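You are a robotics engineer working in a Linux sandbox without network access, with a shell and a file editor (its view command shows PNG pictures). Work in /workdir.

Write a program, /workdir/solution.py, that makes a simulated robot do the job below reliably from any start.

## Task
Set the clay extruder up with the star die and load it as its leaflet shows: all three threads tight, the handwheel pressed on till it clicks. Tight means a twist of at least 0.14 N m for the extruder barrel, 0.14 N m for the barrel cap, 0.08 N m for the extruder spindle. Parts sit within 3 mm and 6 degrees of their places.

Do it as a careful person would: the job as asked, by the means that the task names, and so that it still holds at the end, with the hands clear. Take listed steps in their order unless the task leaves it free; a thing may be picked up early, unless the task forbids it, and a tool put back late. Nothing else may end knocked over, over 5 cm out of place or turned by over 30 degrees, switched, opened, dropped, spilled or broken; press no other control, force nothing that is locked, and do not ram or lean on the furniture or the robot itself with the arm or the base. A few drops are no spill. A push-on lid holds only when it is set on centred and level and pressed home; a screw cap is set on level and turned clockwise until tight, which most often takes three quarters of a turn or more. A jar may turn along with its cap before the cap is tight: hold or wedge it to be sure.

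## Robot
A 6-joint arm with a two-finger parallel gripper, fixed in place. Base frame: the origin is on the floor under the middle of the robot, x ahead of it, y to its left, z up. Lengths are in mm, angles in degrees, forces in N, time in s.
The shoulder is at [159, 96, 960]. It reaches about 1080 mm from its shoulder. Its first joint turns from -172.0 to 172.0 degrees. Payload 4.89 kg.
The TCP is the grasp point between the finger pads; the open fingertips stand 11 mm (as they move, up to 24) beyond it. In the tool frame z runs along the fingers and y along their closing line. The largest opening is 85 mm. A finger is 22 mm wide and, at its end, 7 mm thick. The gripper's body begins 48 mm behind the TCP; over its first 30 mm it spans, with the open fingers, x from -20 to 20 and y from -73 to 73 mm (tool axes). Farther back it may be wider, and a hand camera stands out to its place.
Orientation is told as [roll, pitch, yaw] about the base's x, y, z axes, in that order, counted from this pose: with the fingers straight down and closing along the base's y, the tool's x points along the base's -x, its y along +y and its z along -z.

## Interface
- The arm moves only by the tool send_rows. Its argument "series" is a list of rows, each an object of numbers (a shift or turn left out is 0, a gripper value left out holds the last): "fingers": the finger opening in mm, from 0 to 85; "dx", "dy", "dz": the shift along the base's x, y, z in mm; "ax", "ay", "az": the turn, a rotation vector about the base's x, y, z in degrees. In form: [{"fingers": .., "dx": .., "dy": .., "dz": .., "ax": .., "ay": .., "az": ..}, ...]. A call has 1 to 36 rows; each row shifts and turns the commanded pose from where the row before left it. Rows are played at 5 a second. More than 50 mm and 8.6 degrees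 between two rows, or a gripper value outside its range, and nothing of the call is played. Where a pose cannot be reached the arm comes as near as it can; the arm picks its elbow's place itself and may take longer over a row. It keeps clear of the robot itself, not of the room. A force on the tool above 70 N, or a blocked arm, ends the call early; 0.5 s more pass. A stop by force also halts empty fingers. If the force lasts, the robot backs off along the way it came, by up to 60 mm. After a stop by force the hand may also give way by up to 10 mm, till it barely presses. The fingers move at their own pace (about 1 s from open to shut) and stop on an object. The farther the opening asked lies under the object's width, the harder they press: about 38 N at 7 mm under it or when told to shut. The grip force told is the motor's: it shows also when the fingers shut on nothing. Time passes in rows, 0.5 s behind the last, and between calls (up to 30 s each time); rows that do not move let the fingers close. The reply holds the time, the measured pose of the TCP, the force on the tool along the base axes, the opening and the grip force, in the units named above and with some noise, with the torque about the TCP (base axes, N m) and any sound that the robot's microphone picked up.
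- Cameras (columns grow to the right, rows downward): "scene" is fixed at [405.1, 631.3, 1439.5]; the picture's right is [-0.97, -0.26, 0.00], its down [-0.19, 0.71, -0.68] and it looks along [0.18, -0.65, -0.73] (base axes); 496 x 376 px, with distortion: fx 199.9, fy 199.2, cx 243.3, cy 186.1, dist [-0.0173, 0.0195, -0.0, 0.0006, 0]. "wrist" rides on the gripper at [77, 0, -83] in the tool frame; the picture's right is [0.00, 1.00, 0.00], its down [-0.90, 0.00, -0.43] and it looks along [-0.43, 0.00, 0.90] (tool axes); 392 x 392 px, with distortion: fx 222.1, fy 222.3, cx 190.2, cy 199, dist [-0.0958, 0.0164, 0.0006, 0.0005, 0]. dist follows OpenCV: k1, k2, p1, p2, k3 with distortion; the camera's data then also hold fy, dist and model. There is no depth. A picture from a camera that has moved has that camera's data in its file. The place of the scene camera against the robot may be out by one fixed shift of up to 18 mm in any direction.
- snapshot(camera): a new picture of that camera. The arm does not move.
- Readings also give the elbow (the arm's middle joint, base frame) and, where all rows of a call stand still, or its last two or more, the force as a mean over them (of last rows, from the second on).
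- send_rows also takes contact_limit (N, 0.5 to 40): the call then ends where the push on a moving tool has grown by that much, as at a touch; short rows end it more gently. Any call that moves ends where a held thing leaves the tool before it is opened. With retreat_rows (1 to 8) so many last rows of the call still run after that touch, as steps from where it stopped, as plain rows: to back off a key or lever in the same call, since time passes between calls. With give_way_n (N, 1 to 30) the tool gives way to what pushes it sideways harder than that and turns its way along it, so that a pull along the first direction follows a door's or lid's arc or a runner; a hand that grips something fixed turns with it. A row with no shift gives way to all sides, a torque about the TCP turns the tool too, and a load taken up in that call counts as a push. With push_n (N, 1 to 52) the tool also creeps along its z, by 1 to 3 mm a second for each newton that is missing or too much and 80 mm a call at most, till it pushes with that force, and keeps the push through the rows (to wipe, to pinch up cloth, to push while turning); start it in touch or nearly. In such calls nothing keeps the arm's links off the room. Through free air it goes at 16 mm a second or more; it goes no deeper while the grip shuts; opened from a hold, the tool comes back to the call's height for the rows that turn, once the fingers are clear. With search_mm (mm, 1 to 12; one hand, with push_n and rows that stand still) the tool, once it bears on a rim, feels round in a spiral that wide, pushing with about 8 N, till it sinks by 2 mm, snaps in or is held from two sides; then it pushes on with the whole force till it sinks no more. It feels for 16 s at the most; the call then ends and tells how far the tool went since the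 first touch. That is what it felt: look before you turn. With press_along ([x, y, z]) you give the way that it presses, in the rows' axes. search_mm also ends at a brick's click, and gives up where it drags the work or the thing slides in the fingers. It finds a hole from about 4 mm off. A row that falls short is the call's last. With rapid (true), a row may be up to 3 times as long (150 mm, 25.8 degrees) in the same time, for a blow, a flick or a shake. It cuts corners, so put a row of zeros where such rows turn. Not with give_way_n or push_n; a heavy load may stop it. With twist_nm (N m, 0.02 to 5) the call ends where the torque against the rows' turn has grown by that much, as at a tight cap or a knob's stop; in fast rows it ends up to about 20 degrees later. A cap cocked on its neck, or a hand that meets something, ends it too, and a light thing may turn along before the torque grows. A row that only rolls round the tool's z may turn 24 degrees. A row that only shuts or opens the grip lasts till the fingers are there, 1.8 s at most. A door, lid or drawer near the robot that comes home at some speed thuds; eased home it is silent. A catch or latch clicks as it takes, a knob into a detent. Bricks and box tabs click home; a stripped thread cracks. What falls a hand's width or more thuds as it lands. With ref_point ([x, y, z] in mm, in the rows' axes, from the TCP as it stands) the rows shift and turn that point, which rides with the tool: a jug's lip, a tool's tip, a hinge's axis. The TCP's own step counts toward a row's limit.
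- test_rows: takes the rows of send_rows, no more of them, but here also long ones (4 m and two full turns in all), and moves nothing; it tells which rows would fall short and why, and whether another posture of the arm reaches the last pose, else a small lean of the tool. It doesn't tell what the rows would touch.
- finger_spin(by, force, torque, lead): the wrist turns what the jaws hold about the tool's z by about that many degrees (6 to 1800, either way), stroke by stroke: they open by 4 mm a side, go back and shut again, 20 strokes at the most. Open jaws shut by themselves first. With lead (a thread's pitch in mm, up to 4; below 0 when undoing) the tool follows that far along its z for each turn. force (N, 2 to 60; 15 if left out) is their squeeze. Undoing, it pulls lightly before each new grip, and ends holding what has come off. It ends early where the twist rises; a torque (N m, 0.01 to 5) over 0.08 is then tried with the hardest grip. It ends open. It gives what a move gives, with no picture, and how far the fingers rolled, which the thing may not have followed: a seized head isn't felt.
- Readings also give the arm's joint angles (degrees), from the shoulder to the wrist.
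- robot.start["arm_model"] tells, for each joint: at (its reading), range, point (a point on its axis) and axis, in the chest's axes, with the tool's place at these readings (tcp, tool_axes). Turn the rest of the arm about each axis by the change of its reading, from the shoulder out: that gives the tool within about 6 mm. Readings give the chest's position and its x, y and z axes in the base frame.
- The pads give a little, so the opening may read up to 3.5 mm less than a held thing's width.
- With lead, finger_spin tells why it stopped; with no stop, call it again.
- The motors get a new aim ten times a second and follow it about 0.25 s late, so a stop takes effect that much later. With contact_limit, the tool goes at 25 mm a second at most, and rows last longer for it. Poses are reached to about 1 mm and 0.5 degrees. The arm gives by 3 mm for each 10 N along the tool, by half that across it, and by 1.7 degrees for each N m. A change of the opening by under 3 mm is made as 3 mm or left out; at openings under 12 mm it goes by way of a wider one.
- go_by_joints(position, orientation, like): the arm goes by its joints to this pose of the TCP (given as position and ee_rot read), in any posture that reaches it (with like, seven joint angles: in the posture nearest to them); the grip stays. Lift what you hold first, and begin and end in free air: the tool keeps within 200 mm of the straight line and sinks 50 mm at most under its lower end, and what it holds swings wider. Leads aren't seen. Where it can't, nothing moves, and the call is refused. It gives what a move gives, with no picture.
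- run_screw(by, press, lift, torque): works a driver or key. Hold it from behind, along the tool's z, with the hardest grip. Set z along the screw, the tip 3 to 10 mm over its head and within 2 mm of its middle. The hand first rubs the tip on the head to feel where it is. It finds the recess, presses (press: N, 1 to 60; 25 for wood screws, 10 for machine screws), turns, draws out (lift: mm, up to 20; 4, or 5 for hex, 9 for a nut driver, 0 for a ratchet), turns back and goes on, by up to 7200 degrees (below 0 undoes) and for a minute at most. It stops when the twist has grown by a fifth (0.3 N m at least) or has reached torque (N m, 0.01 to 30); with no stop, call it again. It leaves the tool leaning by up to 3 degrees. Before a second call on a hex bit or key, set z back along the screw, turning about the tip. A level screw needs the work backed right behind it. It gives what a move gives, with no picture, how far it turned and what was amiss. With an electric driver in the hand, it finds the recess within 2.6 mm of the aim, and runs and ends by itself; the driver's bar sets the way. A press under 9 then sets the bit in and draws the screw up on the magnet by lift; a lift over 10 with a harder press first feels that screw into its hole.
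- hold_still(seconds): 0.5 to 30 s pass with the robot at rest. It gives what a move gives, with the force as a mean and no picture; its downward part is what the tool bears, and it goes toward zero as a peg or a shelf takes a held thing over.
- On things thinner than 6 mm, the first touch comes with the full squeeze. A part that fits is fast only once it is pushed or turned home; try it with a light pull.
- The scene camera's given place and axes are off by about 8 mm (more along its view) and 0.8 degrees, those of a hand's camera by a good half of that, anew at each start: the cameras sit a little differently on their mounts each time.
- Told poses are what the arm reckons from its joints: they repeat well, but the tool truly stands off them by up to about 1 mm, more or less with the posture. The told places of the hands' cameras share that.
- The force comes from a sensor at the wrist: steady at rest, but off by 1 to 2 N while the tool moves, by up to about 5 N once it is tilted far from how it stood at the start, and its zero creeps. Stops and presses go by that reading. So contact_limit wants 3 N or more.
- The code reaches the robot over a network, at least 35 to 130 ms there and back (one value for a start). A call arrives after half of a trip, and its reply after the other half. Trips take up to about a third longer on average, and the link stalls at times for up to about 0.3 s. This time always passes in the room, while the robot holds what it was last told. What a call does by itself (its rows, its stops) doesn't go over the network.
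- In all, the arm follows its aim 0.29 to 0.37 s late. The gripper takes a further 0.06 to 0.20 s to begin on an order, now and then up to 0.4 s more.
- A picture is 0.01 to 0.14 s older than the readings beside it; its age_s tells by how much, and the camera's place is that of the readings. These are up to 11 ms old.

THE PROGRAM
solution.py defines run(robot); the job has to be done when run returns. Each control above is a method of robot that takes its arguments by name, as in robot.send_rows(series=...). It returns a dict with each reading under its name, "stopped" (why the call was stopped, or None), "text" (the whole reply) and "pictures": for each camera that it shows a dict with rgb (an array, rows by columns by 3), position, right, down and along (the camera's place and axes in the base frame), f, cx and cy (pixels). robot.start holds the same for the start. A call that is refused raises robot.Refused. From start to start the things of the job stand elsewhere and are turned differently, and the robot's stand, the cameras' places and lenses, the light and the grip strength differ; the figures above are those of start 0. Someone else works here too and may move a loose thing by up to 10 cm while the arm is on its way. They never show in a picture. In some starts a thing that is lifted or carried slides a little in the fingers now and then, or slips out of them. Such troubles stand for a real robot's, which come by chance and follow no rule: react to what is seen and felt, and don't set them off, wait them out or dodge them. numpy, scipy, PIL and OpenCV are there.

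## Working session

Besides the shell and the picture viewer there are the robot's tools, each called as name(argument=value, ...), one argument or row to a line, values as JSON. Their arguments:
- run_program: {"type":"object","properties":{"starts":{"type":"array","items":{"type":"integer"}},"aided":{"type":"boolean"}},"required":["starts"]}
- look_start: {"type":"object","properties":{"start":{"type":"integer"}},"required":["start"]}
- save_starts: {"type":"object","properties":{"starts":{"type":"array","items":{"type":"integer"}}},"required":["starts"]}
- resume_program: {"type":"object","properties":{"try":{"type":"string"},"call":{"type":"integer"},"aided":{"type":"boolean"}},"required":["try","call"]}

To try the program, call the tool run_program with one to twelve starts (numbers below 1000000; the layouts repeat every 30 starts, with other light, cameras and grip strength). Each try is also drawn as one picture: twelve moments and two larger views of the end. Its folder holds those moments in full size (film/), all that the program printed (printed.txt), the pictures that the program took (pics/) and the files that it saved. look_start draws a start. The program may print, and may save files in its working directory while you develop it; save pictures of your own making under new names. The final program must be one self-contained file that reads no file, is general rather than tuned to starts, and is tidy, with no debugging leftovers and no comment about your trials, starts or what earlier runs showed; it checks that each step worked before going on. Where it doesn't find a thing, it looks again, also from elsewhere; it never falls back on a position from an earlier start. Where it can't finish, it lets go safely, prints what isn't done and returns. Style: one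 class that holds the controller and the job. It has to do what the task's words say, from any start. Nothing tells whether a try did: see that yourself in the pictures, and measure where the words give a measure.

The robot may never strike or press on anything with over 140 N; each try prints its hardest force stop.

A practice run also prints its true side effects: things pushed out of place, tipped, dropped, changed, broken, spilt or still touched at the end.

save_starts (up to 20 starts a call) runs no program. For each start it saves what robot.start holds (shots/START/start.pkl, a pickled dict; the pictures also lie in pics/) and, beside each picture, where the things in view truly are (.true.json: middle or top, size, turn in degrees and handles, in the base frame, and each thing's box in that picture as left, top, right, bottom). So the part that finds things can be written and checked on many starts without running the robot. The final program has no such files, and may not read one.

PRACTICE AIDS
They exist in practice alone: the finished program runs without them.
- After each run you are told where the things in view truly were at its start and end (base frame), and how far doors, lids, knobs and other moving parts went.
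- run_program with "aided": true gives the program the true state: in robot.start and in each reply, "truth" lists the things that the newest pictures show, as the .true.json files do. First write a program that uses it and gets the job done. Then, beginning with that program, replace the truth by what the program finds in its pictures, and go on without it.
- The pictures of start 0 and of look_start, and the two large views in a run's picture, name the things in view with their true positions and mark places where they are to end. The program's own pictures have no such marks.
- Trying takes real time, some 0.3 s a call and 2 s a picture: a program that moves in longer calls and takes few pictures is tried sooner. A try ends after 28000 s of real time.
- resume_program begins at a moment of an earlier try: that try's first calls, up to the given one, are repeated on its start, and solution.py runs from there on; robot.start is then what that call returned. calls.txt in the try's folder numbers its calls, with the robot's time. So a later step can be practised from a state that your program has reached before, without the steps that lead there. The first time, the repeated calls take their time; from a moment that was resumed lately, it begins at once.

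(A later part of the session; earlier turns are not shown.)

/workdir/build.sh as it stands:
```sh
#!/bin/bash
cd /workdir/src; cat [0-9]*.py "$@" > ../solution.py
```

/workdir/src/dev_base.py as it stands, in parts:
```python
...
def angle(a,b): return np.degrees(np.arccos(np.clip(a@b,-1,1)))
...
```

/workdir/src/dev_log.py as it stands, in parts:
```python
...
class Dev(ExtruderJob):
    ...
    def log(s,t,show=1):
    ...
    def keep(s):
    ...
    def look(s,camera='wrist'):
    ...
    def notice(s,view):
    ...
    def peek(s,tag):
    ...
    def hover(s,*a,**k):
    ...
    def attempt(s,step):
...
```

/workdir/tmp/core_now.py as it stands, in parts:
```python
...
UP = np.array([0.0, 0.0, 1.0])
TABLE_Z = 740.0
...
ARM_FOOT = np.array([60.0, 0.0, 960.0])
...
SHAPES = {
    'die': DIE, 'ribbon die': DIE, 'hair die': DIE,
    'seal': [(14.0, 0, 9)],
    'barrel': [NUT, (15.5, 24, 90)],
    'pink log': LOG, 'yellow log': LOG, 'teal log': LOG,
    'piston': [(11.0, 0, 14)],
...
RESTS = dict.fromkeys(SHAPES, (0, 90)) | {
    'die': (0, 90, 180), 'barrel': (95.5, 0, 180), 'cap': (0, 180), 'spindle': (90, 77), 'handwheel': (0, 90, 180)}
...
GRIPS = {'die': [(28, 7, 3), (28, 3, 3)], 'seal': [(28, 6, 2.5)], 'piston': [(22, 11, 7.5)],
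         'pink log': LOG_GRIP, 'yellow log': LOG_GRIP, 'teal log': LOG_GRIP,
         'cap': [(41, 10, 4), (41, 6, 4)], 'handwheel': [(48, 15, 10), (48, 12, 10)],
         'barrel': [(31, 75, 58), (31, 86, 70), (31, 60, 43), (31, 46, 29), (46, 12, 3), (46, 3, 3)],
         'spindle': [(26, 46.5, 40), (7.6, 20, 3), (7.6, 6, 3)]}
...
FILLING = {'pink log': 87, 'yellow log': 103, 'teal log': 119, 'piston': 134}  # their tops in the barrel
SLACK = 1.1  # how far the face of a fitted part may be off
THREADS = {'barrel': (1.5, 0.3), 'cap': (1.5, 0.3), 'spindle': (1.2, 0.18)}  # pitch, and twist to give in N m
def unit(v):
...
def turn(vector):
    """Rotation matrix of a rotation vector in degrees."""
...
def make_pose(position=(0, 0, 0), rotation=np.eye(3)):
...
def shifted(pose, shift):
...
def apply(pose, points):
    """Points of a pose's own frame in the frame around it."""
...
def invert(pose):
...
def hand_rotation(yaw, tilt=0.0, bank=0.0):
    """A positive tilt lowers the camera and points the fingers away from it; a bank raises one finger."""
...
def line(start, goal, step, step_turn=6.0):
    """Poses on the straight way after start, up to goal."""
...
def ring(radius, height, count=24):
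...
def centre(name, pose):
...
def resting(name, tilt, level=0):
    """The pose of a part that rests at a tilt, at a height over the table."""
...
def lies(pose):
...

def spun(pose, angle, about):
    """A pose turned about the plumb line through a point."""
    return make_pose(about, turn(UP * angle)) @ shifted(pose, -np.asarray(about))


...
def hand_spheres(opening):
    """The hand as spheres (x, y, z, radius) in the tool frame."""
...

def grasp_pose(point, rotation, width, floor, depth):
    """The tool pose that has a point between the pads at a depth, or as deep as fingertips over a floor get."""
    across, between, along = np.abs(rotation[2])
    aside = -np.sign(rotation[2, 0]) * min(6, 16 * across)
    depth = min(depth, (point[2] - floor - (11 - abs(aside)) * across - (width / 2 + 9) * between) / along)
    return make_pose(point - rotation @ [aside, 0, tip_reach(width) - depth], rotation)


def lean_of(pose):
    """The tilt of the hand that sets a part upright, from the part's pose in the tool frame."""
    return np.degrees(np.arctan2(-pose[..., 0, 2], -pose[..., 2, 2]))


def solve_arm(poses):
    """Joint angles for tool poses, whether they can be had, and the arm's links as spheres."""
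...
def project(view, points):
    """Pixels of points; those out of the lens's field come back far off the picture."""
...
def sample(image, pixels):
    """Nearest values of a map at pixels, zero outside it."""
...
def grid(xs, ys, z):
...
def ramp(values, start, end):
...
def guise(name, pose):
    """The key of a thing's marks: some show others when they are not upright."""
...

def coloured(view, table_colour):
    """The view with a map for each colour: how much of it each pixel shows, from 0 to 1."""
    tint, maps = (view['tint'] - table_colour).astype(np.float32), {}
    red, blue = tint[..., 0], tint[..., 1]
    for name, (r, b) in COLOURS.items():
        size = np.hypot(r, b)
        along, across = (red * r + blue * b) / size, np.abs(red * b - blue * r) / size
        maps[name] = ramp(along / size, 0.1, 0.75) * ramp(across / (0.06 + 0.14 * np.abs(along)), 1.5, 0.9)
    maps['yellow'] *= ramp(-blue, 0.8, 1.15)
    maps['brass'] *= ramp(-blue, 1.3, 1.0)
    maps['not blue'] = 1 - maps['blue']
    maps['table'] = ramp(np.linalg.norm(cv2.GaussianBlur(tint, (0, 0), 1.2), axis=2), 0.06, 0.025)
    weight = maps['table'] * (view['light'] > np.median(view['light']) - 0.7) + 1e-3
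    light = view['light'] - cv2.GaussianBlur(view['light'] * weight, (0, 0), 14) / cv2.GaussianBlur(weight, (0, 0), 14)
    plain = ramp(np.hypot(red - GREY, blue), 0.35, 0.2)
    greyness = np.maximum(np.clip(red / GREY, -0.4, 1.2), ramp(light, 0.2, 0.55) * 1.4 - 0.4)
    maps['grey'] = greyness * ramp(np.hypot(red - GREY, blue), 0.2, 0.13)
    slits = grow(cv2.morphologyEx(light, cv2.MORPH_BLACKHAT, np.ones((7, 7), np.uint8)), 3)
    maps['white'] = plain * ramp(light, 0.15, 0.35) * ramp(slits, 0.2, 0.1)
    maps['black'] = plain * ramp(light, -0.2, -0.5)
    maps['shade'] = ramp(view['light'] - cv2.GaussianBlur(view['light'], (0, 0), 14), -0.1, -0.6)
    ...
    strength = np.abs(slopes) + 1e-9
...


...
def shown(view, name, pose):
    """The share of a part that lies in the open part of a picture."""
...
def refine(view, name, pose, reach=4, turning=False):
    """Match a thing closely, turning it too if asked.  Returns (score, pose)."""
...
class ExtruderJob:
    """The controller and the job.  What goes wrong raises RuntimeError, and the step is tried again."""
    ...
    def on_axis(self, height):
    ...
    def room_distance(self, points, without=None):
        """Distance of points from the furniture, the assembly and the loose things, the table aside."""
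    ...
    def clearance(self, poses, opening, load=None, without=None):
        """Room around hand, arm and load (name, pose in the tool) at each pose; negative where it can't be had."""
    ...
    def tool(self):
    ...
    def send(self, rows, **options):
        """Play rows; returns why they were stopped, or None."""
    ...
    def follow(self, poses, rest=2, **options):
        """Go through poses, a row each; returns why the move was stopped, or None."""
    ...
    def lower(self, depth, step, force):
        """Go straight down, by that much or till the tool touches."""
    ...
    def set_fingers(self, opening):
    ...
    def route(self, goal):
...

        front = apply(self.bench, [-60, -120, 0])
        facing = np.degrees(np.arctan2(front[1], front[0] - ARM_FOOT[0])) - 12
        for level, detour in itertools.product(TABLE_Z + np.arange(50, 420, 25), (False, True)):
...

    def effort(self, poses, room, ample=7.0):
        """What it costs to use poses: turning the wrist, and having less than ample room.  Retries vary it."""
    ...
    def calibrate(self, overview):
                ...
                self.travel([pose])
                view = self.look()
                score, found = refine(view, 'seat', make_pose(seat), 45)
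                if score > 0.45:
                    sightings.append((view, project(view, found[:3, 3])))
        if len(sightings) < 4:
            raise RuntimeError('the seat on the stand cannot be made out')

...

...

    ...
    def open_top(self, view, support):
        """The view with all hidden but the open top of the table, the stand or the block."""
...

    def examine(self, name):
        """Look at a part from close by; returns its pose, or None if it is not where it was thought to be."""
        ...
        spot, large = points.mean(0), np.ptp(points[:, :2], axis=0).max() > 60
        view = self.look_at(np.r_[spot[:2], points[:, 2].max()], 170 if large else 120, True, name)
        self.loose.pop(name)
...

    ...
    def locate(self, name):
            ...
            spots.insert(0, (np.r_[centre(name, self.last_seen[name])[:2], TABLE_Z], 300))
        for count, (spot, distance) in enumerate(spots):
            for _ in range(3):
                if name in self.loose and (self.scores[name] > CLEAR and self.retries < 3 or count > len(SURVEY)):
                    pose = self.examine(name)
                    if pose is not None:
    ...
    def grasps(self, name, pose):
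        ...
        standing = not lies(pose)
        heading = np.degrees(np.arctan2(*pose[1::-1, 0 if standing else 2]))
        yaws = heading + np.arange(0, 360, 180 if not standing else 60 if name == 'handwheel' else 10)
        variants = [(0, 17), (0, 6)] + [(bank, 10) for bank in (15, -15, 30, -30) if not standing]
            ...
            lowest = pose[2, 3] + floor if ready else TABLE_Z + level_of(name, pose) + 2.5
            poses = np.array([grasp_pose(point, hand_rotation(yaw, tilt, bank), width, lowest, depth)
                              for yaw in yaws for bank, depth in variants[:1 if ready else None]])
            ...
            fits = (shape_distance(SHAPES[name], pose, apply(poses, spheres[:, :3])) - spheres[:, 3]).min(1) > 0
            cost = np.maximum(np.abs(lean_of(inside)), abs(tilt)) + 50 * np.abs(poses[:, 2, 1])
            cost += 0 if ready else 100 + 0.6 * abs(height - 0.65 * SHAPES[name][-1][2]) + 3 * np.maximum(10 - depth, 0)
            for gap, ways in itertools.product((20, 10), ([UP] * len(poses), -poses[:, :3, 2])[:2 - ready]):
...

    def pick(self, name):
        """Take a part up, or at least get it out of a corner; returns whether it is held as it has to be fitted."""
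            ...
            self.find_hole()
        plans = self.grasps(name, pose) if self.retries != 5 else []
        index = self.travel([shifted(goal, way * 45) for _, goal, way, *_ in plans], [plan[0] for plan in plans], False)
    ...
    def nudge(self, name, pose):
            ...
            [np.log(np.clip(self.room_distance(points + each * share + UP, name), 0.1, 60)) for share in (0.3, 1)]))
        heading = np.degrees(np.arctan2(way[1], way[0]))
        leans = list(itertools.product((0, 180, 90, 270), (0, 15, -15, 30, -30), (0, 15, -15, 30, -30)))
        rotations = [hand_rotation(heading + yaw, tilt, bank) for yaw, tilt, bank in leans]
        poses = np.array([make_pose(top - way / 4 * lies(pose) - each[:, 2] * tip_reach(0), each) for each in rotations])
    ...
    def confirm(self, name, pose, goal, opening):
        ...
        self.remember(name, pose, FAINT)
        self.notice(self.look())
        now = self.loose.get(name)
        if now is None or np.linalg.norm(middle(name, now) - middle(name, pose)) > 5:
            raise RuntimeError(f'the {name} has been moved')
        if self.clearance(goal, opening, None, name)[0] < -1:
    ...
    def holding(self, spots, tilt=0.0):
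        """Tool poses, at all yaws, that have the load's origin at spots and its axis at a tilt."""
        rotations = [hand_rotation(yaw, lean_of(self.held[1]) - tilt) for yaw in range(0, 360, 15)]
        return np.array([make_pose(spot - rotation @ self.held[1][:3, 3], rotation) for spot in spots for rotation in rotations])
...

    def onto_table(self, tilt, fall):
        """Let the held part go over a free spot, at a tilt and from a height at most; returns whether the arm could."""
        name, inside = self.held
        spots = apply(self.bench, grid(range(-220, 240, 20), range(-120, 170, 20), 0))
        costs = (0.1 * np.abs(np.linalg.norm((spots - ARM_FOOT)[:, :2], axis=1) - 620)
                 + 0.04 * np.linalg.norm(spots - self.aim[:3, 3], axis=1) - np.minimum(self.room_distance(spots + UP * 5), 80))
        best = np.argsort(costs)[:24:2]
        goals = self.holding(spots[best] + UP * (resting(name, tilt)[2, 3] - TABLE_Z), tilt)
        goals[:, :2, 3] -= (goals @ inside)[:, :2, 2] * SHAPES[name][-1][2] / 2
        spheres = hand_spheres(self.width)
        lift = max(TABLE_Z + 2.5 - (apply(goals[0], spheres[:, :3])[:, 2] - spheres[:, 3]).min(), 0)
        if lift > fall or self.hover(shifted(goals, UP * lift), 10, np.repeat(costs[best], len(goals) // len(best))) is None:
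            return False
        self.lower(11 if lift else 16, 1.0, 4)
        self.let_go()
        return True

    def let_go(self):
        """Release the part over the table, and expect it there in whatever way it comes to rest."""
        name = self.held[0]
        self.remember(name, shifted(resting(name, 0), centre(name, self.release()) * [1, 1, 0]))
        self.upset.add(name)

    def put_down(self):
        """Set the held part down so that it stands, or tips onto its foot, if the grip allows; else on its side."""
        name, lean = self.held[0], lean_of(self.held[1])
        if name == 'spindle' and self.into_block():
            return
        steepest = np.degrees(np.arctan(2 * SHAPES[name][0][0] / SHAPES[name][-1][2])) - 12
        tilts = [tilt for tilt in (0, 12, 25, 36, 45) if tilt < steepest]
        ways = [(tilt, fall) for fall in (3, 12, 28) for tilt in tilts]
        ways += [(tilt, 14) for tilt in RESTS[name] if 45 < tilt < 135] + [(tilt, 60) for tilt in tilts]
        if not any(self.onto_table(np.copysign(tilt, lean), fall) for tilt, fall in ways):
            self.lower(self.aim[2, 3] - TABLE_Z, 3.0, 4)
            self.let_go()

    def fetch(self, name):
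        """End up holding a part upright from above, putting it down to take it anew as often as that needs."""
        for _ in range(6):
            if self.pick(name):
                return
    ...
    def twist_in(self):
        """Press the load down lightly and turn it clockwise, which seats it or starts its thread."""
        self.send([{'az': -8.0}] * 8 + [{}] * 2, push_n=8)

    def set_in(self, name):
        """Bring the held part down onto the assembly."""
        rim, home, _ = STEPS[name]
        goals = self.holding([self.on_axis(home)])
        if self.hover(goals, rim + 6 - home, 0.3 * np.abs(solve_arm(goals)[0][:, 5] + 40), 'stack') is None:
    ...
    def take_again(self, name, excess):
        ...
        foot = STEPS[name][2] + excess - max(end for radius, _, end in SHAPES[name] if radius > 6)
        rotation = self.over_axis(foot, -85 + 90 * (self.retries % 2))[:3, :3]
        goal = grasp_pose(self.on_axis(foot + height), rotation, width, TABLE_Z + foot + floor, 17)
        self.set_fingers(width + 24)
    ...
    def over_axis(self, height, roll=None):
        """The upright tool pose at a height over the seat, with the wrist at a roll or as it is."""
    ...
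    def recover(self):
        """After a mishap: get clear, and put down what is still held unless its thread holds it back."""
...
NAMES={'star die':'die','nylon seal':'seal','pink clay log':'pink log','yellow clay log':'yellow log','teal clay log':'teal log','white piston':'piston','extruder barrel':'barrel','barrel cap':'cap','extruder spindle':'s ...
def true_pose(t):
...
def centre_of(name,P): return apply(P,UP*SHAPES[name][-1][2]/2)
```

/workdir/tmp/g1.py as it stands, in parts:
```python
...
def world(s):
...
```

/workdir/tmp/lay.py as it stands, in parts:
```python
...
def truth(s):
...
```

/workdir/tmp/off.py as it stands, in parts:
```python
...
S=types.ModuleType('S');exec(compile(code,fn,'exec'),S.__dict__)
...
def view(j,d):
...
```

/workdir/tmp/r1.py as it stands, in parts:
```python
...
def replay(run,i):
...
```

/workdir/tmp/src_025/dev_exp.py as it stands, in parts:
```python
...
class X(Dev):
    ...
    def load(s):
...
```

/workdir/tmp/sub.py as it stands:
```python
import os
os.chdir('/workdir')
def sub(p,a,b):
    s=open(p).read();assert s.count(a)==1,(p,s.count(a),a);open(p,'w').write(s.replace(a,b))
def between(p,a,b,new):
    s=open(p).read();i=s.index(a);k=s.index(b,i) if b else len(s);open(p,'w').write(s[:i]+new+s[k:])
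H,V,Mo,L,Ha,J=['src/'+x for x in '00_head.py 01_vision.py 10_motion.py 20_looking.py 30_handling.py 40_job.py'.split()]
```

View /workdir/tmp/a.png

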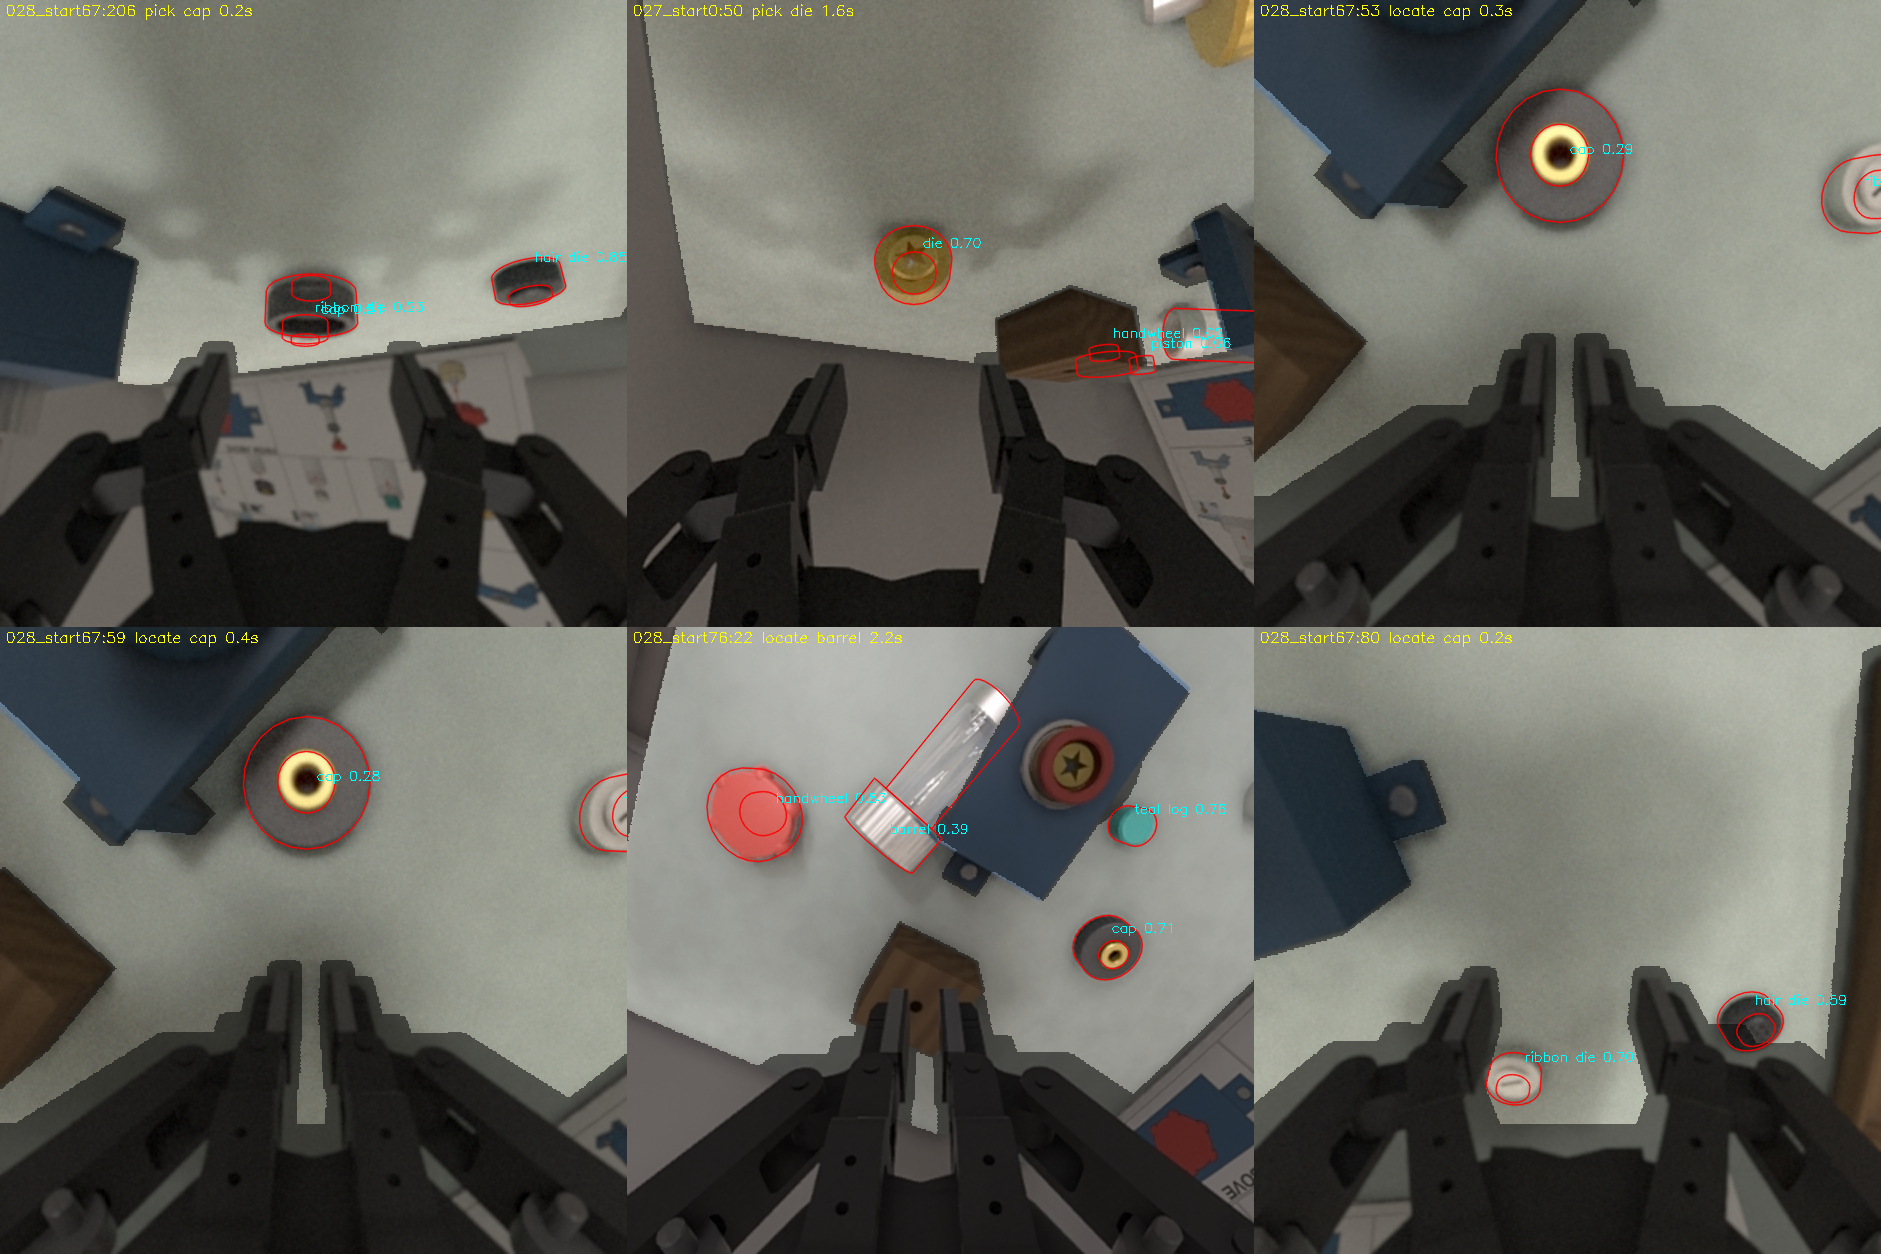

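```bash
cd /workdir/tmp; cat c1.py; cat > c3.py <<'E'
from r1 import *
for a in sys.argv[1:]:
    j,v,d=replay(*a.split(':'));P=j.loose['cap']
    for nm,r,h in (('brass',6.5,20),('black',15,15),('table',30,0)):
        px=S.project(v,S.apply(P,S.ring(r,h)));c=np.round(px).astype(int)
        t=v['tint'][c[:,1],c[:,0]]-j.table_colour
        print(a,nm,np.median(v['rgb'][c[:,1],c[:,0]],0),np.median(t,0).round(2),np.median(v['light'][c[:,1],c[:,0]]).round(2),S.sample(v['maps'][nm],px).mean().round(2))
E
python c3.py 028_start67:53 028_start67:61; grep -h 'located' ../runs/028*/log.txt | awk '{n=$2; if($3=="log")n=n$3; s=$NF; c[n]++; if(!(n in m)||s<m[n])m[n]=s} END{for(k in c)print k,c[k],m[k]}'
```

```text
from r1 import *
ims=[]
for a in sys.argv[3:]:
    j,v,d=replay(*a.split(':'));name=[k for k in S.SHAPES if k.startswith(sys.argv[1])][0]
    T=[x for x in d['truth'] if S.NAMES.get(x['name'])==name]
    c=np.array(T[0]['centre'],float) if T else S.centre(name,j.last_seen[name])
    p=S.project(v,c);im=big(v,1);crop=lambda im:cv2.resize(cv2.getRectSubPix(im,(110,110),(float(p[0]),float(p[1]))),None,fx=2,fy=2,interpolation=cv2.INTER_CUBIC)
    ims+=[crop(im)]+[crop((np.clip(v['maps'][k] if k!='edge' else np.linalg.norm(v['maps'][k],axis=2),0,1)*255).astype(np.uint8)[...,None].repeat(3,2)) for k in sys.argv[2].split(',') if k]
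    t=j.open_top(v,S.TABLE)
    print(a,[(tl,round(s,2),int(np.linalg.norm(S.centre_of(name,P)-c))) for tl in S.RESTS[name] for s,P in S.candidates(t,name,S.resting(name,tl))[:2]])
mont(ims,6,'a.png')
028_start67:53 brass [255.  240.5 134. ] [ 0.08 -0.46] 5.31 0.76
028_start67:53 black [66. 63. 60.] [0.08 0.06] 4.18 0.26
028_start67:53 table [109.5 112.5 100.5] [-0.    0.01] 4.7 0.98
028_start67:61 brass [255.  236.5 131. ] [ 0.1  -0.46] 5.3 0.78
028_start67:61 black [64.  59.5 58. ] [0.08 0.06] 4.15 0.31
028_start67:61 table [107.  109.5  98. ] [-0.    0.01] 4.68 0.98
spindle 38 0.55
barrel 22 0.40
cap 53 0.47
pinklog 12 0.60
die 13 0.60
handwheel 12 0.60
piston 12 0.60
teallog 10 0.60
yellowlog 13 0.60
seal 11 0.60
```

```bash
cd /workdir/tmp; cat > reg.py <<'E'
# score of each part at its true place in all saved views; args: out name, run prefixes
from r1 import *
import collections
R=[]
for f in sorted(sum((glob.glob(f'/workdir/runs/{p}*/v*.pkl') for p in sys.argv[2:]),[])):
    d=pickle.load(open(f,'rb'))
    if d['camera']!='wrist' or not(d['tag'].startswith(('locate','survey'))) or d['bench'] is None: continue
    run=f.split('/')[-2];i=int(f[-7:-4])
    if i>70: continue
    j,v,d=replay(run+'/../'+run[:-1],i) if 0 else replay(run,i);t=j.open_top(v,S.TABLE)
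    for x in d['truth']:
        k=S.NAMES.get(x['name'])
        if not k or k in j.fitted or x['centre'][2]>790: continue
        if x['tilt']<5: P=S.true_pose(x)
        elif k in j.last_seen and np.linalg.norm(S.centre_of(k,j.last_seen[k])-x['centre'])<4: P=j.last_seen[k]
        else: continue
        if S.shown(t,k,P)<.9: continue
        s,Q=S.refine(t,k,P,4,S.lies(P));dist=np.linalg.norm(v['pose'][:3,3]-x['centre'])
        R.append((run,i,k+('~' if S.lies(P) else ''),dist,s,np.linalg.norm(S.centre_of(k.strip('~'),Q)-x['centre'])))
pickle.dump(R,open(sys.argv[1]+'.pkl','wb'))
for k in sorted({r[2] for r in R}):
    o=f'{k:12s}'
    for a,b in((0,200),(200,450)):
        z=np.array([r[4:] for r in R if r[2]==k and a<r[3]<b])
        if len(z): o+=f' | n{len(z):4d} score {np.percentile(z[:,0],[0,2,10,50]).round(2)} err {np.percentile(z[:,1],[50,95]).round(1)}'
    print(o)
E
export OMP_NUM_THREADS=1; time python reg.py ra 025 028
```

```text
barrel       | n  67 score [0.41 0.44 0.48 0.56] err [0.9 2.5] | n  11 score [0.59 0.59 0.59 0.6 ] err [1.1 2.2]
barrel~      | n  25 score [0.45 0.47 0.53 0.66] err [1.3 2.1] | n   4 score [0.48 0.48 0.5  0.61] err [1.9 4.2]
cap          | n  33 score [0.28 0.28 0.32 0.7 ] err [0.8 1.3] | n 123 score [0.45 0.48 0.62 0.68] err [0.6 1.6]
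die          | n  30 score [0.51 0.58 0.67 0.74] err [0.9 1.6] | n  38 score [0.32 0.52 0.63 0.7 ] err [1.  2.8]
hair die     | n  15 score [0.75 0.75 0.75 0.8 ] err [0.6 1.5] | n 110 score [0.46 0.72 0.75 0.8 ] err [0.9 2.3]
handwheel    | n  21 score [0.74 0.74 0.8  0.82] err [0.9 1.5] | n 132 score [0.66 0.68 0.77 0.81] err [0.8 1.8]
pink log     | n  31 score [0.72 0.75 0.79 0.81] err [0.4 1. ] | n 132 score [0.13 0.7  0.74 0.77] err [0.8 1.8]
piston       | n  27 score [0.4  0.59 0.77 0.82] err [0.6 1.5] | n 114 score [0.08 0.37 0.61 0.69] err [1.  3.1]
ribbon die   | n  25 score [0.71 0.74 0.8  0.89] err [2.1 2.9] | n 135 score [0.52 0.55 0.58 0.75] err [2.7 6.3]
seal         | n  23 score [0.64 0.66 0.69 0.75] err [0.7 1.4] | n  34 score [0.54 0.55 0.57 0.63] err [1.1 2.3]
spindle~     | n  19 score [0.49 0.51 0.58 0.64] err [0.9 2.7] | n  73 score [0.45 0.49 0.52 0.56] err [1.3 4. ]
teal log     | n  31 score [0.77 0.78 0.81 0.83] err [0.6 1.1] | n 145 score [0.69 0.7  0.75 0.78] err [0.9 1.5]
yellow log   | n  32 score [0.59 0.68 0.77 0.84] err [0.6 1.5] | n 132 score [0.41 0.51 0.6  0.72] err [0.7 2.2]
real	0m43.291s
user	0m42.039s
sys	0m0.809s
```

```bash
cd /workdir; python - <<'E'
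import sys;sys.path.insert(0,'/workdir/tmp')
from sub import *
sub(V,"""    weight = maps['table'] * (view['light'] > np.median(view['light']) - 0.7) + 1e-3
    light = view['light'] - cv2.GaussianBlur(view['light'] * weight, (0, 0), 14) / cv2.GaussianBlur(weight, (0, 0), 14)
""","""    weight = maps['table'] * (view['light'] > np.median(view['light']) - 0.7) + 1e-4
    light = view['light'] - surround(view['light'] * weight) / surround(weight)
""")
sub(V,"def coloured(view","""def surround(values):
    return cv2.GaussianBlur(values, (0, 0), 14) + 0.3 * cv2.GaussianBlur(values, (0, 0), 40)


def coloured(view""")
E
cd tmp; export OMP_NUM_THREADS=1; python reg.py rb 025 028; python c3.py 028_start67:53
```

```text
barrel       | n  67 score [0.41 0.43 0.48 0.56] err [0.9 2.5] | n  11 score [0.58 0.58 0.59 0.6 ] err [1.1 2.2]
barrel~      | n  25 score [0.45 0.47 0.53 0.66] err [1.3 2.2] | n   4 score [0.47 0.48 0.5  0.61] err [1.9 4.1]
cap          | n  33 score [0.33 0.33 0.36 0.69] err [0.8 1.2] | n 123 score [0.42 0.47 0.61 0.67] err [0.6 1.6]
die          | n  30 score [0.51 0.58 0.67 0.74] err [0.9 1.6] | n  38 score [0.32 0.52 0.63 0.7 ] err [1.  2.8]
hair die     | n  15 score [0.73 0.73 0.74 0.79] err [0.7 1.5] | n 110 score [0.46 0.71 0.75 0.8 ] err [0.8 2.3]
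handwheel    | n  21 score [0.74 0.74 0.8  0.82] err [0.9 1.5] | n 132 score [0.66 0.68 0.77 0.81] err [0.8 1.8]
pink log     | n  31 score [0.72 0.75 0.79 0.81] err [0.4 1. ] | n 132 score [0.13 0.7  0.74 0.77] err [0.8 1.8]
piston       | n  27 score [0.4  0.59 0.77 0.82] err [0.6 1.4] | n 114 score [0.09 0.37 0.61 0.69] err [1.  3.1]
ribbon die   | n  25 score [0.69 0.73 0.8  0.88] err [2.1 2.9] | n 135 score [0.52 0.55 0.58 0.75] err [2.7 6.3]
seal         | n  23 score [0.64 0.66 0.69 0.75] err [0.7 1.4] | n  34 score [0.54 0.55 0.57 0.63] err [1.1 2.3]
spindle~     | n  19 score [0.49 0.51 0.58 0.64] err [0.9 2.7] | n  73 score [0.45 0.49 0.52 0.56] err [1.3 4. ]
teal log     | n  31 score [0.77 0.78 0.81 0.83] err [0.6 1.1] | n 145 score [0.69 0.7  0.75 0.78] err [0.9 1.5]
yellow log   | n  32 score [0.59 0.68 0.77 0.84] err [0.6 1.5] | n 132 score [0.41 0.51 0.6  0.72] err [0.7 2.2]
028_start67:53 brass [255.  240.5 134. ] [ 0.08 -0.46] 5.31 0.76
028_start67:53 black [66. 63. 60.] [0.08 0.06] 4.18 0.39
028_start67:53 table [109.5 112.5 100.5] [-0.    0.01] 4.7 0.98
```

```bash
cd /workdir; python - <<'E'
import sys;sys.path.insert(0,'/workdir/tmp')
from sub import *
sub(V,"plain * ramp(light, -0.2, -0.5)","plain * ramp(light + 0.2 * maps['table'], -0.1, -0.4)")
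E
cd tmp; export OMP_NUM_THREADS=1; python reg.py rb 025 028 | grep 'cap\|hair'; python c3.py 028_start67:53; cat a1.py; python a1.py 027 | tail -30
```

```text
cap          | n  33 score [0.51 0.51 0.52 0.71] err [0.8 1.2] | n 123 score [0.46 0.53 0.62 0.68] err [0.6 1.6]
hair die     | n  15 score [0.76 0.76 0.77 0.82] err [0.6 1.5] | n 110 score [0.48 0.75 0.8  0.83] err [0.8 2.3]
028_start67:53 brass [255.  240.5 134. ] [ 0.08 -0.46] 5.31 0.76
028_start67:53 black [66. 63. 60.] [0.08 0.06] 4.18 0.64
028_start67:53 table [109.5 112.5 100.5] [-0.    0.01] 4.7 0.98
from r1 import *
import re
for f in sorted(sum((glob.glob(f'/workdir/runs/{p}*/log.txt') for p in sys.argv[1:]),[])):
    run=f.split('/')[-2];L=open(f).read().split('\n');vs=[]
    for l in L:
        m=re.match(r'  view (\d+) #\d+ (.*)',l)
        if m: vs=vs+[int(m[1])] if m[2].startswith('locate') else [];name=m[2][7:]
        if l.startswith(' located') and len(vs)>=4:
            V=[replay(run,i) for i in vs[-4:]];j=V[-1][0]
            if name not in j.upset: continue
            it=iter(V[1:]);j.look_at=lambda *a:next(it)[1];j.look_around(name,V[0][1]);P=j.loose[name]
            T=[x for x in V[0][2]['truth'] if S.NAMES.get(x['name'])==name]
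            if T: print(run,vs[-4],name,round(S.angle(P[:3,2],S.UP)),T[0]['tilt'],(S.centre_of(name,P)-T[0]['centre']).round(1),round(j.scores[name],2),end=' | ')
027_start0 18 die 90 90 [0.1 0.3 0. ] 0.6 | 027_start0 25 die 180 180 [ 0.2 -0.5  0.5] 0.6 | 027_start0 32 die 90 90 [ 0.9 -0.3  0. ] 0.6 | 027_start0 39 die 0 0 [ 0.4 -0.3  0.5] 0.6 | 027_start0 46 die 90 90 [ 1.  -0.3  0. ] 0.6 | 027_start0 55 seal 90 90 [ 0.1 -0.3  0. ] 0.6 | 027_start0 62 seal 0 180 [ 0.  -0.1  0.5] 0.6 | 027_start5 18 cap 180 180 [0.4 0.9 0. ] 0.6 | 027_start5 25 cap 180 180 [ 0.8  0.3 -0. ] 0.6 | 027_start5 32 cap 180 180 [0.5 0.7 0. ] 0.6 | 027_start5 39 cap 180 180 [1.2 0.4 0. ] 0.6 | 027_start5 53 cap 180 180 [1.  0.9 0. ] 0.6 | 027_start9 16 handwheel 0 0 [-0.6 -1.4  0.5] 0.6 | 027_start9 27 die 90 90 [-0.  -0.5  0. ] 0.6 | 027_start9 34 die 180 180 [-0.1 -0.1  0.5] 0.6 | 027_start9 41 die 90 90 [ 0.4 -0.5  0. ] 0.6 | 027_start9 48 die 0 0 [-0.6 -0.4  0.5] 0.6 | 027_start9 55 die 90 90 [-0.7 -0.4  0. ] 0.6 | 027_start9 62 die 0 0 [-0.7 -1.1  0.5] 0.6 | 027_start9 69 die 90 90 [-0.5 -1.2  0. ] 0.6 | 
```

```bash
cd /workdir; python - <<'E'
import sys;sys.path.insert(0,'/workdir/tmp')
from sub import *
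sub(H,'''def spun(pose''','''def heading_of(direction):
    return np.degrees(np.arctan2(direction[1], direction[0]))


def spun(pose''')
sub(H,'''def lean_of(pose)''','''def slanted_grasps(name, pose):
    """The two tool poses that take a lying part by its top end, so that it can be stood up."""
    width, height, _ = GRIPS[name][0]
    return [grasp_pose(apply(pose, UP * height), hand_rotation(heading_of(pose[:3, 2]) + yaw, tilt), width, TABLE_Z + 2.5, 10)
            for yaw, tilt in ((0, -45), (180, 45))]


def lean_of(pose)''')
sub(H,"SLACK = 1.1","DRAG = 18.0  # how far a tilted part is drawn over the table to swivel it onto its foot\nSLACK = 1.1")
sub(Mo,"facing = np.degrees(np.arctan2(front[1], front[0] - ARM_FOOT[0])) - 12","facing = heading_of(front - ARM_FOOT) - 12")
sub(Ha,"heading = np.degrees(np.arctan2(*pose[1::-1, 0 if standing else 2]))\n        yaws = heading + np.arange","yaws = heading_of(pose[:3, 0 if standing else 2]) + np.arange")
sub(Ha,"        heading = np.degrees(np.arctan2(way[1], way[0]))\n","")
sub(Ha,"hand_rotation(heading + yaw, tilt, bank) for yaw, tilt, bank in leans","hand_rotation(heading_of(way) + yaw, tilt, bank) for yaw, tilt, bank in leans")
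sub(Ha,"""            cost = np.maximum(np.abs(lean_of(inside)), abs(tilt)) + 50 * np.abs(poses[:, 2, 1])
""","""            leans = lean_of(inside)
            cost = np.maximum(np.abs(leans), abs(tilt)) + 25 * (leans > 110) + 50 * np.abs(poses[:, 2, 1])
            cost += 35 * (width != GRIPS[name][0][0])
""")
sub(Ha,"""    def pick(self, name):""","""    def pick(self, name, stuck):""")
sub(Ha,"plans = self.grasps(name, pose) if self.retries != 5 else []","plans = [] if stuck else self.grasps(name, pose)")
sub(Ha,"""        for _ in range(6):
            if self.pick(name):""","""        for count in range(6):
            if self.pick(name, stuck=self.retries == 5 and not count):""")
between(Ha,"        self.notice(self.look())\n        now =","            raise RuntimeError(f'the {name} has been moved')","""        view = self.look()
        self.notice(view)
        ray = unit(centre(name, pose) - view['pose'][:3, 3])
        if name not in self.loose or np.linalg.norm(np.cross(ray, centre(name, self.loose[name]) - centre(name, pose))) > 5:
""")
sub(Ha,"rotations = [hand_rotation(yaw, lean_of(self.held[1]) - tilt) for yaw in range(0, 360, 15)]","rotations = [self.bench[:3, :3] @ hand_rotation(yaw, lean_of(self.held[1]) - tilt) for yaw in range(0, 360, 15)]")
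between(Ha,"    def onto_table(","    def let_go(",'''    def onto_table(self, tilt, fall):
        """Let the held part go over a free spot, at a tilt and from a height at most; returns whether the arm could.

        A negative height asks for that much room under the hand, to swivel the part onto its foot first.
        """
        name, inside = self.held
        spots = apply(self.bench, grid(range(-220, 240, 20), range(-120, 170, 20), 0))
        costs = (0.1 * np.abs(np.linalg.norm((spots - ARM_FOOT)[:, :2], axis=1) - 620)
                 + 0.04 * np.linalg.norm(spots - self.aim[:3, 3], axis=1) - np.minimum(self.room_distance(spots + UP * 5), 80))
        best = np.argsort(costs)[:24:2]
        goals = self.holding(spots[best] + UP * (resting(name, tilt)[2, 3] - TABLE_Z), tilt)
        costs, axes = np.repeat(costs[best], len(goals) // len(best)), (goals @ inside)[:, :3, 2] * [1, 1, 0]
        spheres = hand_spheres(self.width)
        lift = TABLE_Z + 2.5 - (apply(goals[0], spheres[:, :3])[:, 2] - spheres[:, 3]).min()
        goals = shifted(goals, UP * max(lift, 0) - axes * SHAPES[name][-1][2] / 2)
        if fall < 0:
            costs += self.effort(goals, self.clearance(shifted(goals, -DRAG * axes), self.width + 16))
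        elif abs(tilt) > 45:
            room = self.clearance([slanted_grasps(name, pose) for pose in goals @ inside], self.width + 20)
            costs -= 8 * np.clip(room.reshape(-1, 2).max(1), 0, 9)
        if lift > fall or self.hover(goals, 10, costs) is None:
            return False
        self.lower(11 if lift > 0 else 16, 1.0, 4)
        if fall < 0:
            self.swivel()
        self.let_go()
        return True

    def swivel(self):
        """Ease the grip and drag the tilted load's edge over the table, which turns it between the pads."""
        self.set_fingers(self.width - 2)
        goal = shifted(self.aim, -DRAG * (self.tool @ self.held[1])[:3, 2] * [1, 1, 0])
        self.follow(line(self.aim, goal, 2.0), push_n=15, press_along=[0, 0, -1])

''')
sub(Ha,"ways += [(tilt, 14) for tilt in RESTS[name] if 45 < tilt < 135] + [(tilt, 60) for tilt in tilts]","ways += [(tilt, 14) for tilt in RESTS[name] if 45 < tilt < 135] or [(tilt, -3) for tilt in range(58, 95, 6)]")
sub(L,"""    def examine(self, name):""","""    def examine(self, name, side):""")
sub(L,"170 if large else 120, True, name)","170 if large else 120, True, name, side)")
sub(L,"        for count, (spot, distance) in enumerate(spots):","        sides = itertools.cycle([UP, *unit(ring(0.35, 1, 3))])\n        for count, (spot, distance) in enumerate(spots):")
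sub(L,"pose = self.examine(name)","pose = self.examine(name, next(sides))")
sub(J,'''turn it clockwise, which seats it or starts its thread."""
        self.send([{'az': -8.0}] * 8''','''give it a sixth of a turn clockwise, which seats it or starts its thread."""
        self.send([{'az': -7.5}] * 8''')
sub(J,'''        """Bring the held part down onto the assembly."""''','''        """Bring the held part down onto the assembly; the handwheel with two of its balls along the stand."""''')
sub(J,"goals = self.holding([self.on_axis(home)])","goals = self.holding([self.on_axis(home)])[::4 if name == 'handwheel' else 1]")
sub(J,"""        rotation = self.over_axis(foot, -85 + 90 * (self.retries % 2))[:3, :3]
""","""        yaw = heading_of(self.over_axis(foot, -60 + 60 * (self.retries % 2))[:3, 0] @ -self.bench[:3, :3])
        rotation = self.bench[:3, :3] @ hand_rotation(60 * round(yaw / 60))
""")
E
cat > src/dev_flip.py <<'E'


class Flip(Dev):
    def grasps(s,name,pose):
        if s.want is None: return super().grasps(name,pose)
        g=GRIPS[name];out=[]
        width,height,floor=g[0]
        heading=heading_of(pose[:3,2 if lies(pose) else 0])
        for tilt in (45,-45):
            for yaw in heading+np.arange(0,360,180 if lies(pose) else 60):
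                P=grasp_pose(apply(pose,UP*height),hand_rotation(yaw,tilt),width,TABLE_Z+2.5,10)
                lean=lean_of(invert(P)@pose)
                if lies(pose) and abs(lean)<90: continue
                room=np.min([s.clearance(shifted(P,UP*b),width+20,None,name) for b in (0,15,45)],0)
                c=s.effort(P[None],room)[0]
                if np.isfinite(c): out.append((c,P,UP,width+20,g[0]))
        return out
    def flip(s,name,tilt):
        s.want=tilt;s.pick(name,False);s.want=None
        if s.held:
            ok=s.onto_table(np.copysign(tilt,lean_of(s.held[1])),45);s.log(f' FLIP {name} {tilt} {ok}',2)
            if not ok: s.put_down()
    def swivel(s):
        push,ease=s.variant;t0=angle((s.tool@s.held[1])[:3,2],UP)
        if ease: s.set_fingers(s.width - 2)
        goal = shifted(s.aim, -DRAG * (s.tool @ s.held[1])[:3, 2] * [1, 1, 0])
        s.follow(line(s.aim, goal, 2.0), push_n=push, press_along=[0, 0, -1])
        s.peek('swivelled');s.log(f" SWIVEL {s.variant} lean {lean_of(s.held[1]):.0f} from {t0:.0f} to {s.truth['cap']['tilt']}",2)
    def locate(s,name):
        P=super().locate(name);s.log(f" {name}: seen tilt {np.degrees(np.arccos(P[2,2])):.0f} true {s.truth[name]['tilt']:.0f}",2);return P
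    def run(s):
        s.want=None;s.attempt(s.prepare);name='cap'
        for s.variant in ((15,1),(8,1),(25,1),(15,0)):
            try:
                s.keep()
                if s.last_seen[name][2,2]>.7 and name not in s.upset or s.locate(name)[2,2]>.7: s.flip(name,90)
                if not s.pick(name,False) and s.held: s.put_down()
                elif s.held: s.put_down()
            except RuntimeError as e:
                s.log(f'!! {name} {e}',2);s.recover()
        s.locate(name)
def run(robot):
    j=Flip(robot)
    try: j.run()
    except Exception: j.log(traceback.format_exc(),2)
    print(f'real {time.time()-j.t0:.0f}s calls {j.robot.n}')
E
./build.sh dev_base.py dev_log.py dev_flip.py; python -c "import solution"
cat > tmp/p1.py <<'E'
# offline: which put-down would be used for an upturned cap, per layout
from g1 import *
for s in range(int(sys.argv[1]),30,3):
    j,ok=world(s);j.loose={k:v for k,v in j.loose.items() if k in('spindle','handwheel','hair die','ribbon die')};j.stack_top=140;out=[]
    for spot in ((-120,-60,0),(60,90,0)):
        P=S.shifted(S.resting('cap',180),S.apply(j.bench,spot)*[1,1,0]);j.held=None;j.loose['cap']=P
        pl=sorted(j.grasps('cap',P),key=lambda p:p[0]);j.loose.pop('cap')
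        if not pl: out.append('NONE');continue
        c,goal,way,op,grip=pl[0];j.aim=S.shifted(goal,S.UP*45);j.state=dict(j.state,width=41.4);j.held='cap',S.invert(goal)@P
        lean=S.lean_of(j.held[1]);R=S.turn([0,180+lean,0]);j.held='cap',S.make_pose(S.apply(j.held[1],S.UP*grip[1])*[1,0,1]-R[:,2]*grip[1],R)
        j.follow=lambda *a,**k:None;j.move=j.settle=j.lower=j.swivel=j.let_go=lambda *a,**k:None
        used=[];o=S.ExtruderJob.onto_table
        j.onto_table=lambda t,f:used.append((t,f,o(j,t,f))) or used[-1][2]
        t0=time.time();j.put_down();out.append(f'lean {lean:.0f} {used[-1][0]:.0f} {used[-1][1:]} {time.time()-t0:.0f}s')
    print(s,out)
E
cd tmp; export OMP_NUM_THREADS=1; python p1.py 0 & sleep 3; python p1.py 1; wait
```

```text
0 ['lean -135 -94 (-3, False) 0s', 'lean -135 -94 (-3, False) 0s']
3 ['lean -135 -94 (-3, False) 0s', 'lean -135 -94 (-3, False) 0s']
6 ['lean -135 -94 (-3, False) 0s', 'lean -135 -94 (-3, False) 0s']
9 ['lean -135 -94 (-3, False) 0s', 'lean -135 -94 (-3, False) 0s']
12 ['lean -135 -94 (-3, False) 0s', 'lean -135 -94 (-3, False) 0s']
15 ['lean -135 -94 (-3, False) 0s', 'lean -135 -94 (-3, False) 0s']
18 ['lean -135 -94 (-3, False) 0s', 'lean -150 -94 (-3, False) 0s']
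21 ['lean -135 -94 (-3, False) 0s', 'lean -150 -94 (-3, False) 0s']
24 ['lean -135 -94 (-3, False) 0s', 'lean -150 -94 (-3, False) 0s']
27 ['lean -135 -94 (-3, False) 0s', 'lean -165 -94 (-3, False) 0s']
1 ['lean -135 -94 (-3, False) 0s', 'lean -180 -94 (-3, False) 0s']
4 ['lean -135 -94 (-3, False) 0s', 'lean -150 -94 (-3, False) 0s']
7 ['lean -135 -94 (-3, False) 0s', 'lean -135 -94 (-3, False) 0s']
10 ['lean -135 -94 (-3, False) 0s', 'lean -135 -94 (-3, False) 0s']
13 ['lean -135 -94 (-3, False) 0s', 'lean -135 -94 (-3, False) 0s']
16 ['lean -135 -94 (-3, False) 0s', 'lean -135 -94 (-3, False) 0s']
19 ['lean -135 -94 (-3, False) 0s', 'lean -150 -94 (-3, False) 0s']
22 ['lean -135 -94 (-3, False) 0s', 'lean -135 -94 (-3, False) 0s']
25 ['lean -135 -94 (-3, False) 0s', 'lean -135 -94 (-3, False) 0s']
28 ['lean -135 -94 (-3, False) 0s', 'lean -135 -94 (-3, False) 0s']
```

```bash
cd /workdir/tmp; cat > p2.py <<'E'
from g1 import *
j,ok=world(0);j.loose={k:v for k,v in j.loose.items() if k in('spindle','handwheel','hair die','ribbon die')};j.stack_top=140
P=S.shifted(S.resting('cap',180),S.apply(j.bench,(-120,-60,0))*[1,1,0]);j.loose['cap']=P
pl=sorted(j.grasps('cap',P),key=lambda p:p[0]);j.loose.pop('cap')
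c,goal,way,op,grip=pl[0];j.aim=S.shifted(goal,S.UP*45);j.state=dict(j.state,width=41.4);j.held='cap',S.invert(goal)@P
lean=S.lean_of(j.held[1]);R=S.turn([0,180+lean,0]);j.held='cap',S.make_pose(S.apply(j.held[1],S.UP*grip[1])*[1,0,1]-R[:,2]*grip[1],R)
print(lean,grip,j.held[1][:3,3],goal[2,3])
sp=S.hand_spheres(41.4)
for t in (-45,-58,-64,-70,-76,-82,-88,-94):
    g=j.holding([S.apply(j.bench,(-120,-60,0))+S.UP*(S.resting('cap',t)[2,3]-740)],t)
    print(t,(g[0]@j.held[1])[2,2].round(2),g[0][2,3].round(1),(S.apply(g[0],sp[:,:3])[:,2]-sp[:,3]).min().round(1)-740,S.solve_arm(g)[1].sum(),j.clearance(g,57).round(0))
E
python p2.py
```

```text
-135.0 (41, 6, 4) [ 1.76 -0.    7.08] 766.252359073055
-45 0.71 752.9 -47.10000000000002 12 [-188. -188. -188. -188. -188. -188. -188. -188. -188. -188. -100. -100. -100. -100. -100. -100. -100. -100. -100. -100. -100. -100. -188. -188.]
-58 0.53 757.4 -20.299999999999955 14 [ -81.  -81.  -81.  -81.  -81.  -81.  -81.  -81.  -81.  -81. -100. -100. -100.  -98. -100. -100. -100. -100. -100. -100. -100.  -81.  -81.  -81.]
-64 0.44 759.3 -7.899999999999977 15 [ -31.  -37.  -55.  -36.  -31.  -31.  -31.  -31.  -31.  -31. -100. -100. -100.  -63. -100. -100. -100. -100.  -53. -100. -100.  -31.  -31.  -31.]
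-70 0.34 760.9 1.3999999999999773 21 [ -10.  -38.  -42.  -24.  -19.  -13.   -3.   10.   10.    8.  -10.    2.   -7.  -28.  -41. -100. -100. -100.  -17.   10.   10.    8.   -3.  -13.]
-76 0.24 762.2 1.2000000000000455 22 [  -9.  -30.  -47.  -20.   -8.   -9.   -1.   11.   11.   11.    2.    9.   11.    5.  -10. -100. -100.   -6.   11.   11.   11.    7.   -5.   -9.]
-82 0.14 763.4 1.0 22 [  -3.  -33.  -46.  -22.   -4.   -9.    2.   11.   11.   11.   11.   11.   11.   11.   11. -100. -100.   11.   11.   11.   11.    6.   -4.   -3.]
-88 0.03 764.2 0.7999999999999545 22 [  -2.  -36.  -42.  -20.   -1.   -6.    2.   11.   11.   11.   11.   11.   11.   11.   11. -100. -100.   11.   11.   11.   11.    6.   -4.    0.]
-94 -0.07 765.9 1.7000000000000455 22 [  -3.  -28.  -28.  -19.    8.    0.    4.   13.   15.   15.   15.   15.   15.   15.   15. -100. -100.   15.   15.   15.   15.    7.   -0.    6.]
```

```bash
cd /workdir; python - <<'E'
import sys;sys.path.insert(0,'/workdir/tmp')
from sub import *
between(H,"def grasp_pose(","    depth = min(depth,",'''def grasp_pose(point, rotation, width, floor, depth, aside=6):
    """The tool pose that has a point between the pads at a depth, or as deep as fingertips over a floor get.

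    A slanted hand has the point up to aside off the pads' middle, towards their lower edge.
    """
    across, between, along = np.abs(rotation[2])
    aside = -np.sign(rotation[2, 0]) * min(aside, 16 * across)
''')
sub(Ha,"abs(tilt)) + 25 * (leans > 110) + 50","abs(tilt)) + 50")
sub(Ha,"""            leans = lean_of(inside)
            cost = np.maximum(np.abs(leans),""","""            cost = np.maximum(np.abs(lean_of(inside)),""")
sub(Ha,"        plans = []\n        for tilt, grip","        plans, aside = [], 0 if guise(name, pose) == 'tipped cap' else 6\n        for tilt, grip")
sub(Ha,"width, lowest, depth)","width, lowest, depth, aside)")
E
./build.sh dev_base.py dev_log.py dev_flip.py; cd tmp; export OMP_NUM_THREADS=1; python p1.py 0 & sleep 3; python p1.py 1; wait
```

```text
0 ['lean 125 76 (-3, True) 0s', 'lean 135 88 (-3, True) 0s']
3 ['lean 125 76 (-3, True) 0s', 'lean 135 88 (-3, True) 0s']
6 ['lean 125 76 (-3, True) 0s', 'lean 135 88 (-3, True) 0s']
9 ['lean 125 76 (-3, True) 0s', 'lean 135 88 (-3, True) 0s']
12 ['lean 125 76 (-3, True) 0s', 'lean 135 88 (-3, True) 0s']
15 ['lean 125 76 (-3, True) 0s', 'lean 135 88 (-3, True) 0s']
18 ['lean 125 76 (-3, True) 0s', 'lean 150 94 (-3, False) 0s']
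21 ['lean 125 76 (-3, True) 0s', 'lean 150 94 (-3, False) 0s']
24 ['lean 125 76 (-3, True) 0s', 'lean -150 -88 (-3, True) 0s']
27 ['lean 125 76 (-3, True) 0s', 'lean 150 94 (-3, False) 0s']
1 ['lean 125 76 (-3, True) 0s', 'lean -180 -94 (-3, False) 0s']
4 ['lean 125 76 (-3, True) 0s', 'lean 150 94 (-3, False) 0s']
7 ['lean 125 76 (-3, True) 0s', 'lean 135 88 (-3, True) 0s']
10 ['lean 125 76 (-3, True) 0s', 'lean 125 76 (-3, True) 0s']
13 ['lean 125 76 (-3, True) 0s', 'lean -135 -70 (-3, True) 0s']
16 ['lean 125 76 (-3, True) 0s', 'lean 150 94 (-3, False) 0s']
19 ['lean 125 76 (-3, True) 0s', 'lean 150 94 (-3, False) 0s']
22 ['lean 125 76 (-3, True) 0s', 'lean 125 76 (-3, True) 0s']
25 ['lean 125 76 (-3, True) 0s', 'lean 135 88 (-3, True) 0s']
28 ['lean 125 76 (-3, True) 0s', 'lean 135 88 (-3, True) 0s']
```

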